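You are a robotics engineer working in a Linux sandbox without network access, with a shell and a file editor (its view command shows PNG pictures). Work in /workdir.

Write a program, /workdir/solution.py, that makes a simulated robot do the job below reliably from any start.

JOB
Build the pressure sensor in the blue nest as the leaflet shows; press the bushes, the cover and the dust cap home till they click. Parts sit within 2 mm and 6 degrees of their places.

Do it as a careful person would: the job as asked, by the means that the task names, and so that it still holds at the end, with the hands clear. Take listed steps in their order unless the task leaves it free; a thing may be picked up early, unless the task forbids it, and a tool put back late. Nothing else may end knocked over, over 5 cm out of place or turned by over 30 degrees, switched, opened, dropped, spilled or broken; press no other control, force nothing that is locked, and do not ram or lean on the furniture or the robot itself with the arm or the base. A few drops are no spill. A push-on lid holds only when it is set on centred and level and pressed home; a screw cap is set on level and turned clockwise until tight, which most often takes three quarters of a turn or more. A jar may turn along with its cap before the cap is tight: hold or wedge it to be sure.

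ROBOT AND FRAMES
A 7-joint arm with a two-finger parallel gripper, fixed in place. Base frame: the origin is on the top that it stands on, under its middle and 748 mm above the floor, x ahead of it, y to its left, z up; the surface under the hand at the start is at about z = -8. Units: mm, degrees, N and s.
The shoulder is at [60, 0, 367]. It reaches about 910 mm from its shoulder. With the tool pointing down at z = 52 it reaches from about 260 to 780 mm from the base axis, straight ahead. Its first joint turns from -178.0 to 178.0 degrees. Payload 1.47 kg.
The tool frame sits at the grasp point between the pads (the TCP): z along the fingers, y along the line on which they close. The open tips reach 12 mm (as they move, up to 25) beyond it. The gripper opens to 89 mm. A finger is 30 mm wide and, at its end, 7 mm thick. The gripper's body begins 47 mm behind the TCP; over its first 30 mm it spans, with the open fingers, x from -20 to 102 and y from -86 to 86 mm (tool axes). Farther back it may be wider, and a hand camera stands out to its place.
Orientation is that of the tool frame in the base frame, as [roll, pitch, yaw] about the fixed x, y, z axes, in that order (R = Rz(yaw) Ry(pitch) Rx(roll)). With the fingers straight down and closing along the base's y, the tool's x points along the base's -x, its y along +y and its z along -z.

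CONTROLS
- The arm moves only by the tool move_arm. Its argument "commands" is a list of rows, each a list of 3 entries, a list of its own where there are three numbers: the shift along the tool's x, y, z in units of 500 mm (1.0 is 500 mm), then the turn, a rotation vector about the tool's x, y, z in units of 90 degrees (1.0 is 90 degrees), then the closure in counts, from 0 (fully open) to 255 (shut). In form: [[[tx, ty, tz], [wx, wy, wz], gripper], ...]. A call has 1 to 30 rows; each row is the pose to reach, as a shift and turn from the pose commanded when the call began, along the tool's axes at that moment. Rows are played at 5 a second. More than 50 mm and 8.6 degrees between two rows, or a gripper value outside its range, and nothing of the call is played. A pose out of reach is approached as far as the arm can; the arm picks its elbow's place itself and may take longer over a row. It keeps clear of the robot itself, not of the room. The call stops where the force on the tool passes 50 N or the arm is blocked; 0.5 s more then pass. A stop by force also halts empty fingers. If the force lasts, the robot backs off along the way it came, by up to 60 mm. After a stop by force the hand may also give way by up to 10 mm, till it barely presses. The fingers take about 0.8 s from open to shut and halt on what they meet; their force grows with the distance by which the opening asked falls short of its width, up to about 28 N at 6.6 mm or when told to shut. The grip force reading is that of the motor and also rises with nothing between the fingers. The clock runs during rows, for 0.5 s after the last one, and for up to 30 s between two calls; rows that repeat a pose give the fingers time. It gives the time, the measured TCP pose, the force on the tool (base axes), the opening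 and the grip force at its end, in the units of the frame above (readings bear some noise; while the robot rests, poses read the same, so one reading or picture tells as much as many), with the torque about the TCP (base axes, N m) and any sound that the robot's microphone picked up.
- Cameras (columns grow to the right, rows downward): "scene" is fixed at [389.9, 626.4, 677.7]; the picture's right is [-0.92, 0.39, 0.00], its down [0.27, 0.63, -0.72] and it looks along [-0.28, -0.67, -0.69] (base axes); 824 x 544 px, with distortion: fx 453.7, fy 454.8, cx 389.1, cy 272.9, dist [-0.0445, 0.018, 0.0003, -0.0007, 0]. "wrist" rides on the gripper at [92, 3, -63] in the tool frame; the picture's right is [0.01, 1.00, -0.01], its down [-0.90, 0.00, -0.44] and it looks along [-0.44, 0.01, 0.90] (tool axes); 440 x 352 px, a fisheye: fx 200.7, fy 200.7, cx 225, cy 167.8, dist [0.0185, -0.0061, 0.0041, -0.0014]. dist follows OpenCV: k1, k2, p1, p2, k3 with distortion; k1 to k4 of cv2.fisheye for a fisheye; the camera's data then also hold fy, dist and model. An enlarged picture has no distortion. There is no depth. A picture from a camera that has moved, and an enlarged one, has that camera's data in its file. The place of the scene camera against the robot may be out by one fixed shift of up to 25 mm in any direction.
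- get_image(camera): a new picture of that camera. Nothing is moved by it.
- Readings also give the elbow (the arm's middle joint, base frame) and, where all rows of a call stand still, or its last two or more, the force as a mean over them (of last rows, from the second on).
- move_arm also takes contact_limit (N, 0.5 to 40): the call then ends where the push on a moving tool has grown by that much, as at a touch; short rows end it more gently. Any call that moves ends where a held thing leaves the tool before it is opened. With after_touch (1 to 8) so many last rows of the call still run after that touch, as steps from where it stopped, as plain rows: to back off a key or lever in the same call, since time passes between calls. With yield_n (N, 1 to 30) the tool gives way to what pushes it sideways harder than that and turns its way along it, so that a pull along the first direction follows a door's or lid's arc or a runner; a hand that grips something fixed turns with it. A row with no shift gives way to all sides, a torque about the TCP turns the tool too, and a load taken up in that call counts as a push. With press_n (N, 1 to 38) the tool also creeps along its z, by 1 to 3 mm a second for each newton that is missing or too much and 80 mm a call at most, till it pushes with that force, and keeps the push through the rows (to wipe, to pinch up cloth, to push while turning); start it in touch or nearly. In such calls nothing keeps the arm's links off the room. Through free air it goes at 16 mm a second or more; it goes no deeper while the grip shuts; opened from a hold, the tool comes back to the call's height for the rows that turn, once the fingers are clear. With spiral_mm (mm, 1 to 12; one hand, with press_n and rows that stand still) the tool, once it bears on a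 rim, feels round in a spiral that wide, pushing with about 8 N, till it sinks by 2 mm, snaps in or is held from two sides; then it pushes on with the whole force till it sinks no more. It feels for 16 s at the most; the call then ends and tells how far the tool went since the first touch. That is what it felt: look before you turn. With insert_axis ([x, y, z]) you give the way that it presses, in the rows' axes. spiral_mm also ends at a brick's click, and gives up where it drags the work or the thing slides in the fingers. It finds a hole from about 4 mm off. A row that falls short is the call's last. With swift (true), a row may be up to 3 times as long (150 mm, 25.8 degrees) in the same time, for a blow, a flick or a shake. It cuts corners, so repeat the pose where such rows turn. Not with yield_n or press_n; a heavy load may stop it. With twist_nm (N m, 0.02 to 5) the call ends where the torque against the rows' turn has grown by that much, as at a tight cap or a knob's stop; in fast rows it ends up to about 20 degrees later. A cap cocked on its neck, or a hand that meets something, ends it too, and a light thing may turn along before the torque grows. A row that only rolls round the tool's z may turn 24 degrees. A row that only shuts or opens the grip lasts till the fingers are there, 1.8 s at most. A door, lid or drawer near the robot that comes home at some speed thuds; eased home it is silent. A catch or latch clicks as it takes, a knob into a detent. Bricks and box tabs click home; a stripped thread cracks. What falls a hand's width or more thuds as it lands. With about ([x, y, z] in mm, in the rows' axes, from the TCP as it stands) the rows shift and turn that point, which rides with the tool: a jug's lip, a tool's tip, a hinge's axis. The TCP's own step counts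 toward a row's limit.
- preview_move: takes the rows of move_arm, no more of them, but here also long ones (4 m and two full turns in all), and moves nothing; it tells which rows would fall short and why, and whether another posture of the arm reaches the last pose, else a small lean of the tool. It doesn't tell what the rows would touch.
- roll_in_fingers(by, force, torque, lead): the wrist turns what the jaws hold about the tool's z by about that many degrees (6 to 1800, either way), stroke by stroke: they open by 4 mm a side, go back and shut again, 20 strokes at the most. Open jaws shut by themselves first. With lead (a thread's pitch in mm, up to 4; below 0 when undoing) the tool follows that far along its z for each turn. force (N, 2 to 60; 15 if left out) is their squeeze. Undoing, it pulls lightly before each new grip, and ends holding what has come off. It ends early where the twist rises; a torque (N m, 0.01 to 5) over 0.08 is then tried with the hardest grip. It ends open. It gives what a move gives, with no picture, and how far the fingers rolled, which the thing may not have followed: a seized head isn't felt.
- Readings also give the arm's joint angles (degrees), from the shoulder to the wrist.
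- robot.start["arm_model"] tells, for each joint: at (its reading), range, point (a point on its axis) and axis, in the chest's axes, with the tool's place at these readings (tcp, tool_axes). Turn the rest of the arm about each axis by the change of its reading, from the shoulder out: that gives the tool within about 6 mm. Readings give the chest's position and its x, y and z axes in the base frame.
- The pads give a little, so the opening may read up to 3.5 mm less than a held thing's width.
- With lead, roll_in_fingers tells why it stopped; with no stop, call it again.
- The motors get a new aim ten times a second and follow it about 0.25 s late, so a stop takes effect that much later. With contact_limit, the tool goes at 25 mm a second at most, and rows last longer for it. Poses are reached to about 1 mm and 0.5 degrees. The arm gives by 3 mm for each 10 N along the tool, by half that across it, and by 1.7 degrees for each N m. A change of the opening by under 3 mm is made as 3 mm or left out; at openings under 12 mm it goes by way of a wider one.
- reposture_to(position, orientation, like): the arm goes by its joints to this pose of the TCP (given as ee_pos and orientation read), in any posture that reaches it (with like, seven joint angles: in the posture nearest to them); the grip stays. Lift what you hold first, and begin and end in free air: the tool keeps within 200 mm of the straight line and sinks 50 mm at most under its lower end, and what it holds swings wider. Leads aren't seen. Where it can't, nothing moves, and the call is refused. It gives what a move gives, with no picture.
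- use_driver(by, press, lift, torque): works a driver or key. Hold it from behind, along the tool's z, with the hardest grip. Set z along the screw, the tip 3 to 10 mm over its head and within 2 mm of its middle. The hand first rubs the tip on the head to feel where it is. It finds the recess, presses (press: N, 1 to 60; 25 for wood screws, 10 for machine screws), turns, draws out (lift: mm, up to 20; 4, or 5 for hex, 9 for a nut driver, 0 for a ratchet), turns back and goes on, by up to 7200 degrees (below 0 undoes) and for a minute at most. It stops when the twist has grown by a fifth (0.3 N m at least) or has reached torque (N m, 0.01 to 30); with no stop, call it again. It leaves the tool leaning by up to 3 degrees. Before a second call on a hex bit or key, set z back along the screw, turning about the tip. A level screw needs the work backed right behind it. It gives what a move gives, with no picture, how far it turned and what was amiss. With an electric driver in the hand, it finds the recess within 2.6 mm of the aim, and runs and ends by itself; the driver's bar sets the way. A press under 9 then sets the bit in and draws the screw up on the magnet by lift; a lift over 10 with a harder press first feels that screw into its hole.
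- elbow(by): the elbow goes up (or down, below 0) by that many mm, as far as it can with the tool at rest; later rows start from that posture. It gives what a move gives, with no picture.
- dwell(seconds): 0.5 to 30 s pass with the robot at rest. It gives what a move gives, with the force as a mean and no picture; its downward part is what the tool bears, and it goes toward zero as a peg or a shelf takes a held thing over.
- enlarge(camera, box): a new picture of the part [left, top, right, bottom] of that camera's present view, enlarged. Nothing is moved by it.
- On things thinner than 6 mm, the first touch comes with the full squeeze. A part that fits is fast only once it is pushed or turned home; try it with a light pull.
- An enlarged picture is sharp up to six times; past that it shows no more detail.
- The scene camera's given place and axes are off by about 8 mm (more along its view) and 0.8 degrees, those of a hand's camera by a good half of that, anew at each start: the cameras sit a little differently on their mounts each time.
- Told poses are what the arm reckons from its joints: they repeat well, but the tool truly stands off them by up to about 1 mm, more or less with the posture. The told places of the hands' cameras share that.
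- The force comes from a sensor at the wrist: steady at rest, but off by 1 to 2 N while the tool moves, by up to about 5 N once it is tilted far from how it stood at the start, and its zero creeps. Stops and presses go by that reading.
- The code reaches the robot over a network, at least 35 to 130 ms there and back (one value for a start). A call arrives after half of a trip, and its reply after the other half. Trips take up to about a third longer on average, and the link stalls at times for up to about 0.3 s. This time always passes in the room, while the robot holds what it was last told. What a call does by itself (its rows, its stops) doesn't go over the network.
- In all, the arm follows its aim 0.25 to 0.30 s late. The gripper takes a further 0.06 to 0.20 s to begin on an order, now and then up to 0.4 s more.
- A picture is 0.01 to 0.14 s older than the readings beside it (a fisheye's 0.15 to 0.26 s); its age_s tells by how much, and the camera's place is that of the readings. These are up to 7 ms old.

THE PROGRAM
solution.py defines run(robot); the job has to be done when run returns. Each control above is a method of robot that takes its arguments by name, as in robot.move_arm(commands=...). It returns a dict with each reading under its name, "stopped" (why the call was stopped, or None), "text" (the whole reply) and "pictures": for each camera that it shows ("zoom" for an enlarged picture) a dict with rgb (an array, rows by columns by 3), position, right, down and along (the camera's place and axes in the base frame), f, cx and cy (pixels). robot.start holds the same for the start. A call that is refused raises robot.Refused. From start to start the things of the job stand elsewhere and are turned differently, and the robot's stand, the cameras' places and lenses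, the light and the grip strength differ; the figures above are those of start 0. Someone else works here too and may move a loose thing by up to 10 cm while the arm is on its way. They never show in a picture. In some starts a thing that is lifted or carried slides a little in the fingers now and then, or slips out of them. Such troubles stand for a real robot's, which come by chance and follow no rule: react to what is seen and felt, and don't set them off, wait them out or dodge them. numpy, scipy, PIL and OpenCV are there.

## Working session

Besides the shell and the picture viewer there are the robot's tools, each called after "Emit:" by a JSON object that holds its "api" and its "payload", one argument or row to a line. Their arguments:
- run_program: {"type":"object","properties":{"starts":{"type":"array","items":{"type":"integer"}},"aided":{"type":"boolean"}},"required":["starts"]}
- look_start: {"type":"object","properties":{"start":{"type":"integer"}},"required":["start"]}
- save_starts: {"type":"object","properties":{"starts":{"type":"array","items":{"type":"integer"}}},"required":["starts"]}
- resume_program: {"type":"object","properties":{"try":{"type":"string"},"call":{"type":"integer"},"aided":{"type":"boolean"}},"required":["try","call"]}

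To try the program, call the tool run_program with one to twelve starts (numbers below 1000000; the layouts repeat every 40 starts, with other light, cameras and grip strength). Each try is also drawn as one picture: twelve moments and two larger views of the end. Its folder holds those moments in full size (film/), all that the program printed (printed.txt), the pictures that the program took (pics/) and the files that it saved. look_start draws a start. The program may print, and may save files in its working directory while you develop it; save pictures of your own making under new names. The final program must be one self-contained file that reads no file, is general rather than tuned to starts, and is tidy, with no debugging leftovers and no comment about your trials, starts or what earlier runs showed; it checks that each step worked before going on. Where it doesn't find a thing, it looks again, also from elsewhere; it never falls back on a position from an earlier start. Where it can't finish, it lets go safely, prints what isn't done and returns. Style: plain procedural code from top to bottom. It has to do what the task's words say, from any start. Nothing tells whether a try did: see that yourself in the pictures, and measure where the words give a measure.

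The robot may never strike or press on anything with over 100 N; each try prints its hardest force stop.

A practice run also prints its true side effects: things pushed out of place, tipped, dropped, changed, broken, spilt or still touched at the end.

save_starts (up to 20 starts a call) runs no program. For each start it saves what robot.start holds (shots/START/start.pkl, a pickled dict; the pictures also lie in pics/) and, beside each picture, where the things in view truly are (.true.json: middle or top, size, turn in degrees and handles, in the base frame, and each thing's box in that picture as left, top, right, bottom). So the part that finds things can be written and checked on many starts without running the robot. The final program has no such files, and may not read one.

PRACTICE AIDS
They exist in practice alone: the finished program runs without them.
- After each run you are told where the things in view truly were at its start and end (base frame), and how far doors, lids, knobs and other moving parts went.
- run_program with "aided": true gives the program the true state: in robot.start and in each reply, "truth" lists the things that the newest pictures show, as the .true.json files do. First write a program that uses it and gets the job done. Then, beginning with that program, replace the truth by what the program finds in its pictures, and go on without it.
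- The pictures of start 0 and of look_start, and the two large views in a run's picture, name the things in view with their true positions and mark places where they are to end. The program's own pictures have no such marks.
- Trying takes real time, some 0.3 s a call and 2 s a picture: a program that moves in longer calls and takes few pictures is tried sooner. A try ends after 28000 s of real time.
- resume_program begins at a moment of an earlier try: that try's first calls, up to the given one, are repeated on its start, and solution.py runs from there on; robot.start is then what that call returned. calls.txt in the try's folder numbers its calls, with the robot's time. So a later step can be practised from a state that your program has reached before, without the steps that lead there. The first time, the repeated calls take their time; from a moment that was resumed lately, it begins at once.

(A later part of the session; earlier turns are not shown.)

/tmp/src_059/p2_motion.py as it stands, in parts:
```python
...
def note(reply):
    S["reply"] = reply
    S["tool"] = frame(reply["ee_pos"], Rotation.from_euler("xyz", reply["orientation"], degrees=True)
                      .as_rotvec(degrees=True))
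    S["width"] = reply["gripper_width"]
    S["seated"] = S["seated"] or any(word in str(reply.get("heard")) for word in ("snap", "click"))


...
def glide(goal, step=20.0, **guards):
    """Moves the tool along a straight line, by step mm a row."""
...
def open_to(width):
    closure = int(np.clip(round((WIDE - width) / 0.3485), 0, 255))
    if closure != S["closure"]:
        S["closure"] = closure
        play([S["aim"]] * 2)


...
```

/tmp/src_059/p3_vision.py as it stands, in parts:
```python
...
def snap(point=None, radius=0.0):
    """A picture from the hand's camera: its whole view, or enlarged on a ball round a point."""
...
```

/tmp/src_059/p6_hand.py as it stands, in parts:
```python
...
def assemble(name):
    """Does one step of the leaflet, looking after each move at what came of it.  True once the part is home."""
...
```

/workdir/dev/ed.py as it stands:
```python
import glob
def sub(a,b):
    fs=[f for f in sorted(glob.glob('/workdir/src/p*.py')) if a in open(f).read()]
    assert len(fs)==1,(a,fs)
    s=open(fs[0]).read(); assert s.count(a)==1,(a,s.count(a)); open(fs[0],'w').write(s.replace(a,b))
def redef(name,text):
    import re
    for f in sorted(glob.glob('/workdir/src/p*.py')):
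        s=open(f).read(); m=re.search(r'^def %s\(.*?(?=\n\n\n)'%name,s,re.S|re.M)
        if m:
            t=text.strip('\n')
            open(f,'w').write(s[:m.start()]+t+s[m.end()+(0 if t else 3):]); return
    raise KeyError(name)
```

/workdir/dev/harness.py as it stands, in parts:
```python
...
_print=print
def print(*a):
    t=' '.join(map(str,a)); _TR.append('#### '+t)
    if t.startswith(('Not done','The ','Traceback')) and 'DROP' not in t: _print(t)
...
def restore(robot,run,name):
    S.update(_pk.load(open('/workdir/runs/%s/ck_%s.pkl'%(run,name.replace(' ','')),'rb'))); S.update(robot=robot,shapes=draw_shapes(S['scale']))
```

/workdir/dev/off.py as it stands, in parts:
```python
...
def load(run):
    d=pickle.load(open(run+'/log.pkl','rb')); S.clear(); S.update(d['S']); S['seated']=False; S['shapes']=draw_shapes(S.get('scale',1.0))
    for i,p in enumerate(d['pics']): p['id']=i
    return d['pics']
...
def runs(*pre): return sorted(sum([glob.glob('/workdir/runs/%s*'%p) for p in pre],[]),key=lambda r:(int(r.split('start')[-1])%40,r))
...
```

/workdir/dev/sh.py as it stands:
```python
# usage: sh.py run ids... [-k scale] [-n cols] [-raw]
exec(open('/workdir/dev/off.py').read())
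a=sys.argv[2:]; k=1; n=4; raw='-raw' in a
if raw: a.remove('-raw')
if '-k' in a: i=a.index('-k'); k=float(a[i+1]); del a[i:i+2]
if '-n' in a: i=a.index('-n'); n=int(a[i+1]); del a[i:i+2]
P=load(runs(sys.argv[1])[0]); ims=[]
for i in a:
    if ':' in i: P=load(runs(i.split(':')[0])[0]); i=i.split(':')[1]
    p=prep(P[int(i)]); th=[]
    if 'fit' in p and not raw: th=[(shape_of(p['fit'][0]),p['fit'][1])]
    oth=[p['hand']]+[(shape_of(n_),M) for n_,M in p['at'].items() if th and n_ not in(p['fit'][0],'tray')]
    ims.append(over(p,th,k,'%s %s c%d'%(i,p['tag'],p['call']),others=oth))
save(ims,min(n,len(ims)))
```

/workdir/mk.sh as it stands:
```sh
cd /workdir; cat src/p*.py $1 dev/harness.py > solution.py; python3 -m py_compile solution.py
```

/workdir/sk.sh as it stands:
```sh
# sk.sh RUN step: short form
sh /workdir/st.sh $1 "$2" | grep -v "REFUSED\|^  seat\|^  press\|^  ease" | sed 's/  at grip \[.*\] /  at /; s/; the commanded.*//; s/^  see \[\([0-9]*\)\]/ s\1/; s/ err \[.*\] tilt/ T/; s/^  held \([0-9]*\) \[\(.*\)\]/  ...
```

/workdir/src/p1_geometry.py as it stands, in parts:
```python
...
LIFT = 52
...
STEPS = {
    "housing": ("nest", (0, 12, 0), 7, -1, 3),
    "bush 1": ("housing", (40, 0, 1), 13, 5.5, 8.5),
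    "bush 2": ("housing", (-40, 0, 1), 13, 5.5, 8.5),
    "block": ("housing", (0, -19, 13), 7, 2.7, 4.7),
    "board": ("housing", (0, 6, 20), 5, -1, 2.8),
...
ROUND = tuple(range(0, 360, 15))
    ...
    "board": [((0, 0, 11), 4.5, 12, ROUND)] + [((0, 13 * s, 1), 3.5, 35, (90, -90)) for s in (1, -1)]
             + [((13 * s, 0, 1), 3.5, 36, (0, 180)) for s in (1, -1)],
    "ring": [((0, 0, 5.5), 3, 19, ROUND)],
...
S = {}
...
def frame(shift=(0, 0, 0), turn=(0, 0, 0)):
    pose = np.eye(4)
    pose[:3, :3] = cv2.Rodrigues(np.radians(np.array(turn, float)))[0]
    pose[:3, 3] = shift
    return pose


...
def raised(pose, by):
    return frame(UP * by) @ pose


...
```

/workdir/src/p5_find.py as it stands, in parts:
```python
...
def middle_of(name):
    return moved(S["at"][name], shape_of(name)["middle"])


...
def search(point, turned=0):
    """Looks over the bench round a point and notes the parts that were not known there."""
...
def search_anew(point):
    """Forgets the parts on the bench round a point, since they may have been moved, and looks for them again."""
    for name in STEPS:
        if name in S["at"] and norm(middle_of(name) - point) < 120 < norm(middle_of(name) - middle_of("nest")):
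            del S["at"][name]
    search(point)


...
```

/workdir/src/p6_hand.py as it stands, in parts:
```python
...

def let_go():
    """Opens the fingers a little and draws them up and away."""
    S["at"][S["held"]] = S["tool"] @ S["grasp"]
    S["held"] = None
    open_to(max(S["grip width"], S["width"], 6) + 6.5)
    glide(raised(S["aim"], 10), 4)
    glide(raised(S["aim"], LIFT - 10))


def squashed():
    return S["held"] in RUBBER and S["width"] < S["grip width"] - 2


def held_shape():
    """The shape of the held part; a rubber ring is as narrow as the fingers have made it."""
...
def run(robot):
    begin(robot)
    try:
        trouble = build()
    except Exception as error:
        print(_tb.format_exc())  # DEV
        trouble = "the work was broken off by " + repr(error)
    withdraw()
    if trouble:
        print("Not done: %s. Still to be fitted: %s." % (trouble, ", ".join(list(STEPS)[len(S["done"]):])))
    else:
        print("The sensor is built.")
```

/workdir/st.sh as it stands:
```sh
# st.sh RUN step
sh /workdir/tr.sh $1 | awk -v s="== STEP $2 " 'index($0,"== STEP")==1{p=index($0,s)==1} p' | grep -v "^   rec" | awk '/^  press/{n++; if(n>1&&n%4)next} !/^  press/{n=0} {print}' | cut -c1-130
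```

View /workdir/view/s.png

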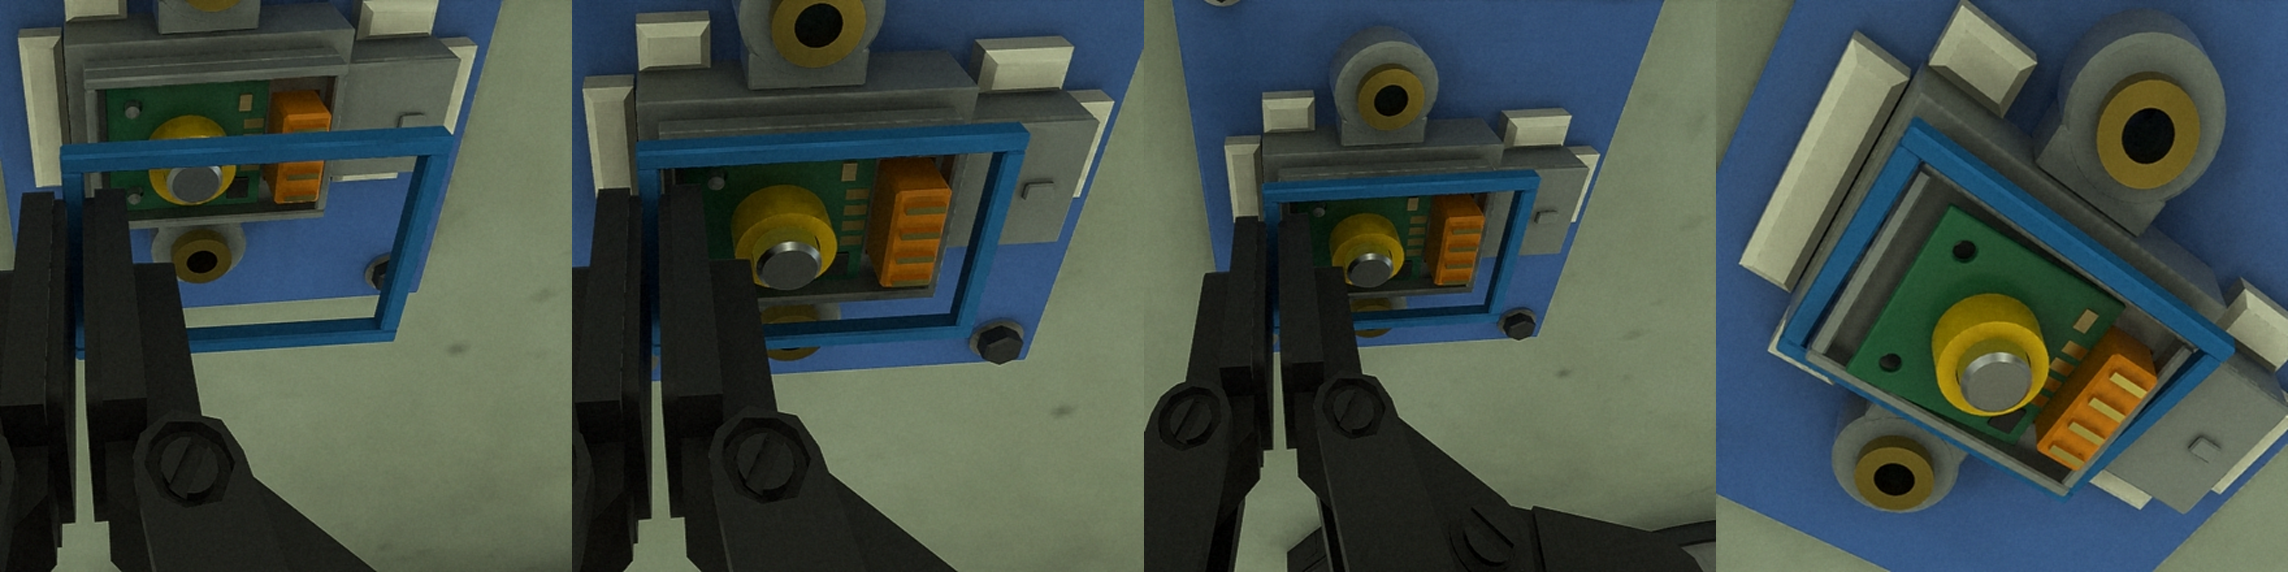

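```bash
cd /workdir && cat > /tmp/t.py <<'E'
def run(robot):
    restore(robot,'059_start257','gasket'); note(robot.start); S.update(aim=S['tool'].copy(),closure=255)
    c=middle_of('board')
    snap(c,40)
    for w in (7,10.2,7,8,12.5):
        t=S['reply']['t']; open_to(w); _print(w,S['width'],S['reply']['ft_force'],S['reply']['gripper_force'],round(S['reply']['t']-t,1),S['reply']['text'][:0]); snap(c,40)
    _print(S['reply']['text'][:400])
E
sh mk.sh /tmp/t.py
```

```text
(no output)
```

Emit:
{"api": "resume_program", "payload": {
  "try": "runs/059_start257",
  "call": 284,
  "aided": true
}}

```text
start 257: the program ran to its end; ended at 479 s after 11 calls; force stops 0; side effects: ws board is still touched; picture: runs/060_start257/film.png
truly, at the start (base frame, mm): open housing middle [300.0, 301.0, 4.0], turned -143.0 degrees; contact block middle [836.0, 118.0, 0.0], turned 32.0 degrees; circuit board middle [618.0, 320.0, -2.0], turned 33.0 degrees; gel ring middle [634.0, 73.0, 10.0], turned -8.0 degrees; cover gasket middle [720.0, 129.0, 8.0], turned 171.0 degrees; stem seal middle [682.0, 67.0, 8.0], turned -174.0 degrees; stem cover middle [151.0, 255.0, 14.0], turned -128.0 degrees; flanged bush middle [744.0, 227.0, 0.0], turned -18.0 degrees; flanged bush middle [463.0, 331.0, 0.0], turned 71.0 degrees; dust cap middle [572.0, 252.0, -1.0], turned 39.0 degrees; kitting board middle [637.0, 114.0, 0.0], turned -8.0 degrees
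truly, at the end (base frame, mm): open housing middle [439.0, 215.0, 15.0], turned -6.0 degrees; contact block middle [439.0, 209.0, 24.0], turned -6.0 degrees; circuit board middle [440.0, 232.0, 29.0], turned -6.0 degrees; gel ring middle [440.0, 232.0, 28.0], turned 62.0 degrees; cover gasket middle [440.0, 227.0, 24.0], turned 174.0 degrees; stem seal middle [685.0, 71.0, 8.0], turned -173.0 degrees; stem cover middle [151.0, 255.0, 14.0], turned -128.0 degrees; flanged bush middle [479.0, 223.0, 12.0], turned -35.0 degrees; flanged bush middle [402.0, 231.0, 12.0], turned 22.0 degrees; dust cap middle [572.0, 252.0, -1.0], turned 39.0 degrees; kitting board middle [639.0, 117.0, 0.0], turned -6.0 degrees; leaflet middle [501.0, 548.0, 124.0], turned -12.0 degrees
7 7.2 [0.4, 1.5, 0.8] 0.1 1.7 
10.2 9.6 [0.5, 2.6, 1.2] 0.1 1.2 
7 6.8 [0.3, 2.4, 0.8] 0.1 1.6 
8 6.8 [0.3, 2.3, 1.0] 0.1 1.2 
12.5 12.4 [0.2, 3.0, 1.8] 0.1 1.3 
t: 478.9
ee_pos: [443.5, 255.6, 52.5]
orientation: [-179.1, 0.8, -6.2]
ft_force: [0.2, 3.0, 1.8]
mean force: [0.26, 2.87, 1.52]
torque: [-0.09, -0.05, 0.01]
gripper_width: 12.4
gripper_force: 0.1
joint angles: [30.3, 30.4, 2.8, 129.4, -0.5, 20.4, 39.4]
elbow: [225.9, 100.0, 593.0]
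joints allow a turn about the tool's z of: [180.0, -260.0]
chest position: [0.1, 0.2, 367.1]
chest axes: [[1.0, 0.0, 0
real 28 cpu 0
```

```bash
cd /workdir && python3 dev/sh.py 060_start257 0 1 2 3 4 5 -n 6; python3 - <<'E'
exec(open('/workdir/dev/off.py').read())
for p in load(runs('060')[0]): print([(t['name'][:5],t['centre'],t['tilt']) for t in p['truth'] or [] if t['name'] in('circuit board','gel ring','cover gasket')])
E
```

```text
[('circu', [440.0, 233.0, 29.0], 0), ('gel r', [440.0, 232.0, 28.0], 0), ('cover', [439.0, 226.0, 30.0], 1)]
[('circu', [440.0, 232.0, 30.0], 1), ('gel r', [440.0, 232.0, 28.0], 1), ('cover', [440.0, 227.0, 24.0], 10)]
[('circu', [440.0, 232.0, 30.0], 1), ('gel r', [440.0, 232.0, 28.0], 1), ('cover', [440.0, 227.0, 24.0], 10)]
[('circu', [440.0, 232.0, 29.0], 1), ('gel r', [440.0, 232.0, 28.0], 1), ('cover', [440.0, 227.0, 24.0], 10)]
[('circu', [440.0, 232.0, 29.0], 1), ('gel r', [440.0, 232.0, 28.0], 1), ('cover', [440.0, 227.0, 24.0], 10)]
[('circu', [440.0, 232.0, 29.0], 1), ('gel r', [440.0, 232.0, 28.0], 1), ('cover', [440.0, 227.0, 24.0], 10)]
```

View /workdir/view/s.png

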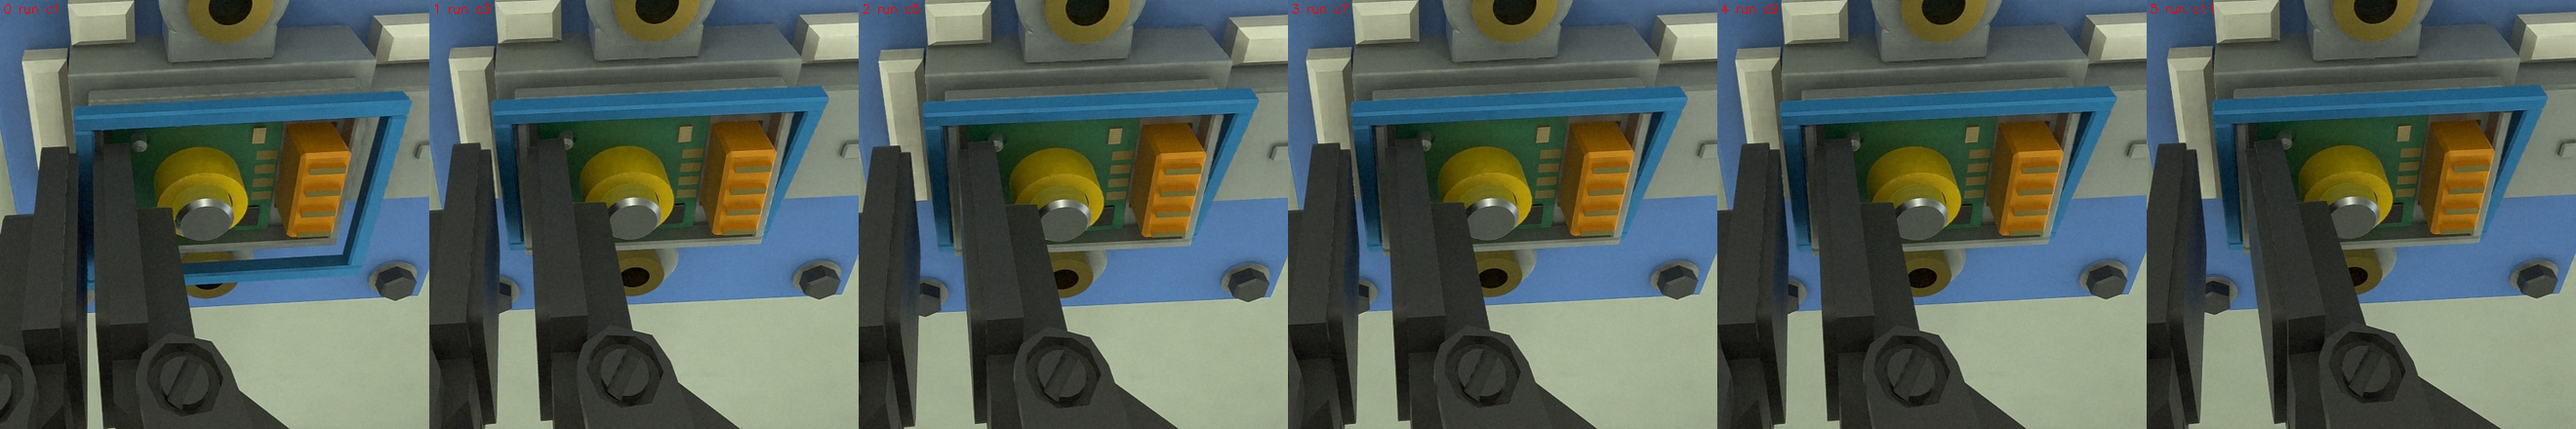

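```bash
cd /workdir && cat > dev/h4.py <<'E'
# sideways force change on letting go, per step
import glob,re,sys,numpy as np
R={}
for r in sorted(sum([glob.glob('/workdir/runs/%s*'%p) for p in sys.argv[1:]],[])):
    for s in open(r+'/trace.txt').read().split('#### == STEP ')[1:]:
        name=s.split(' call')[0].split()[0]; L=[l for l in s.split('\n')]
        for i,l in enumerate(L):
            if l.startswith('####   down'):
                q=[x for x in L[i+1:i+8] if x[:1].isdigit()]
                q=[x for x in q if 'spiral' not in x][:3]
                if len(q)==3 and float(re.search(r' g(\S+)',q[0]).group(1))<1:
                    F=[np.array(eval(re.search(r'F(\[.*?\])',x).group(1))) for x in q]
                    R.setdefault(name,[]).append(np.linalg.norm(F[0]-F[2]))
for k,v in R.items(): print(k,len(v),np.percentile(v,[25,50,75,90,100]).round(1),(np.array(v)>1.2).sum())
E
python3 dev/h4.py 041 042 045 051 059
```

```text
housing 52 [0.2 0.3 0.4 0.6 0.7] 0
bush 104 [0.2 0.4 0.5 0.6 4.9] 1
block 52 [0.2 0.4 0.5 0.6 1.9] 1
board 50 [0.2 0.3 0.4 0.5 1.2] 1
ring 50 [0.2 0.3 0.4 0.6 0.7] 0
gasket 50 [0.8 1.9 2.7 3.1 3.9] 34
cover 50 [0.2 0.3 0.5 0.6 0.9] 0
seal 47 [0.2 0.3 0.4 0.5 1. ] 0
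cap 48 [0.2 0.3 0.4 0.6 0.7] 0
```

```bash
cd /workdir && cat > /tmp/e8.py <<'E'
exec(open('/workdir/dev/ed.py').read())
redef('let_go','''
def let_go():
    """Opens the fingers a little and draws them up and away."""
    name, width = S["held"], max(S["grip width"], S["width"])
    S["at"][name], S["held"] = S["tool"] @ S["grasp"], None
    if name == "gasket":
        # The inner finger is close to the board's sensing cell, and must not take the board along as it rises.
        open_to(width + 5)
        glide(S["aim"] @ frame((0, -2 * np.sign(S["grasp"][1, 3]), 0)))
    else:
        open_to(width + 6.5)
    glide(raised(S["aim"], 10), 4)
    glide(raised(S["aim"], LIFT - 10))
''')
sub('''    for name in STEPS:
        if not assemble(name):
            return "the " + name + " could not be fitted"
        S["done"].append(name)
''','''    # The parts inside come up once more before the cover hides them, in case a later step has disturbed them.
    names = list(STEPS)
    closing = names.index("cover")
    for name in names[:closing] + ["block", "board", "ring"] + names[closing:]:
        S["done"] = [other for other in S["done"] if other != name]
        if not assemble(name):
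            return "the " + name + " could not be fitted"
        S["done"].append(name)
''')
sub('''        print("Not done: %s. Still to be fitted: %s." % (trouble, ", ".join(list(STEPS)[len(S["done"]):])))
''','''        left = [name for name in STEPS if name not in S["done"]]
        print("Not done: %s. Still to be fitted: %s." % (trouble, ", ".join(left)))
''')
sub('''             + [((13 * s, 0, 1), 3.5, 36, (0, 180)) for s in (1, -1)],''','''             + [((13 * s, 0, 1), 3.5, 36, (0, 180)) for s in (1, -1)] + [((0, 0, 12), 2, 12, ROUND)],''')
E
python3 /tmp/e8.py; cat > /tmp/t.py <<'E'
def run(robot):
    restore(robot,'059_start257','cover'); note(robot.start); S.update(aim=S['tool'].copy(),closure=None); open_to(S['width'])
    for name in ('block','board','ring','cover'):
        S["done"] = [other for other in S["done"] if other != name]
        if not assemble(name): print('Not done',name); return
        S['done'].append(name)
E
sh mk.sh /tmp/t.py
```

```text
(no output)
```

Emit:
{"api": "resume_program", "payload": {
  "try": "runs/059_start257",
  "call": 346,
  "aided": true
}}

```text
start 257: the program ran to its end; ended at 817 s after 109 calls; force stops 0; side effects: none; picture: runs/061_start257/film.png
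truly, at the start (base frame, mm): open housing middle [300.0, 301.0, 4.0], turned -143.0 degrees; contact block middle [836.0, 118.0, 0.0], turned 32.0 degrees; circuit board middle [618.0, 320.0, -2.0], turned 33.0 degrees; gel ring middle [634.0, 73.0, 10.0], turned -8.0 degrees; cover gasket middle [720.0, 129.0, 8.0], turned 171.0 degrees; stem seal middle [682.0, 67.0, 8.0], turned -174.0 degrees; stem cover middle [151.0, 255.0, 14.0], turned -128.0 degrees; flanged bush middle [744.0, 227.0, 0.0], turned -18.0 degrees; flanged bush middle [463.0, 331.0, 0.0], turned 71.0 degrees; dust cap middle [572.0, 252.0, -1.0], turned 39.0 degrees; kitting board middle [637.0, 114.0, 0.0], turned -8.0 degrees
truly, at the end (base frame, mm): open housing middle [439.0, 215.0, 15.0], turned -6.0 degrees; cover gasket middle [440.0, 227.0, 20.0], turned 174.0 degrees; stem seal middle [685.0, 71.0, 8.0], turned -173.0 degrees; stem cover middle [440.0, 227.0, 45.0], turned 174.0 degrees; flanged bush middle [478.0, 223.0, 12.0], turned -35.0 degrees; flanged bush middle [402.0, 231.0, 12.0], turned 22.0 degrees; dust cap middle [572.0, 252.0, -1.0], turned 39.0 degrees; kitting board middle [639.0, 117.0, 0.0], turned -6.0 degrees; leaflet middle [501.0, 548.0, 124.0], turned -12.0 degrees
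real 323 cpu 96
```

```bash
cd /workdir && for s in block board ring cover; do sh sk.sh 061_start257 $s | cut -c1-420 | head -8; done
```

```text
== STEP block call 1; s0 0.95 lean 0.5 T 0
M [0.4 0.3 0.6] t 607.7;
== STEP board call 5; s2 0.75 lean 8.7 T 9
M [2.6 1.7 8.7] t 613.9; s4 0.75 lean 8.6 T 9
M [2.5 2. 8.6] t 648.5; s6 0.71 lean 8.7 T 9
M [2.7 1.6 8.7] t 681.0; s8 0.83 lean 9.1 T 9; at 0.2 slant 1; grip 11.6 11.6; h9 [ 0.45 -0.46 -0.07 0.07 -0.13 0.24] 0.79; h10 [ 0.27 -0.25 -0.23 -0.32 -0.27 0.18] 0.79; down (0, 0) [-0.28 0.15 0.3 ] [ 0. 0.2 -0.2] [-0.4, 0.4, 1.0]; s12 0.86 lean 0.6 T 0
M [ 0.6 -1. 0.6] t 740.0;
== STEP ring call 58; s14 0.97 lean 0.5 T 0
M [ 0.2 -0.3 0.5] t 746.6;
== STEP cover call 62; s16 0.8 lean 0.0 T 0
M [292.4 -30.9 57.7] t 754.0; s17 0.77 lean 0.0 T 0; at -0.15 slant 0; grip 14.5 14.4; h18 [ 0.6 -0.68 0.57 -0.17 0.18 -0.11] 0.72; h19 [-0.17 -0.04 0.14 -0.02 0.19 -0.06] 0.72; down (0, 0) [ 0.18 0.12 -1.42] [ 0. -0.1 -0.1] [0.2, 0.3, 0.7]; s21 0.8 lean 0.6 T 0
M [0.3 1.1 0.6] t 790.6; ! 102 [442.2, 227.7, 91.5] None snap; s23 0.81 lean 0.0 T 0
M [0.1 0.1 0.1] t 815.1;
```

```bash
cd /workdir && cat mk.sh fin.sh && sh mk.sh && wc -l solution.py src/* && ls runs | tail -5
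```

```text
cd /workdir; cat src/p*.py $1 dev/harness.py > solution.py; python3 -m py_compile solution.py
cd /workdir; cat src/p*.py | grep -v '# DEV$' > solution.py; python3 -m py_compile solution.py
  1732 solution.py
   324 src/p1_geometry.py
   160 src/p2_motion.py
   215 src/p3_vision.py
   131 src/p4_survey.py
   282 src/p5_find.py
   565 src/p6_hand.py
  3409 total
059_start274
059_start275
059_start276
060_start257
061_start257
```

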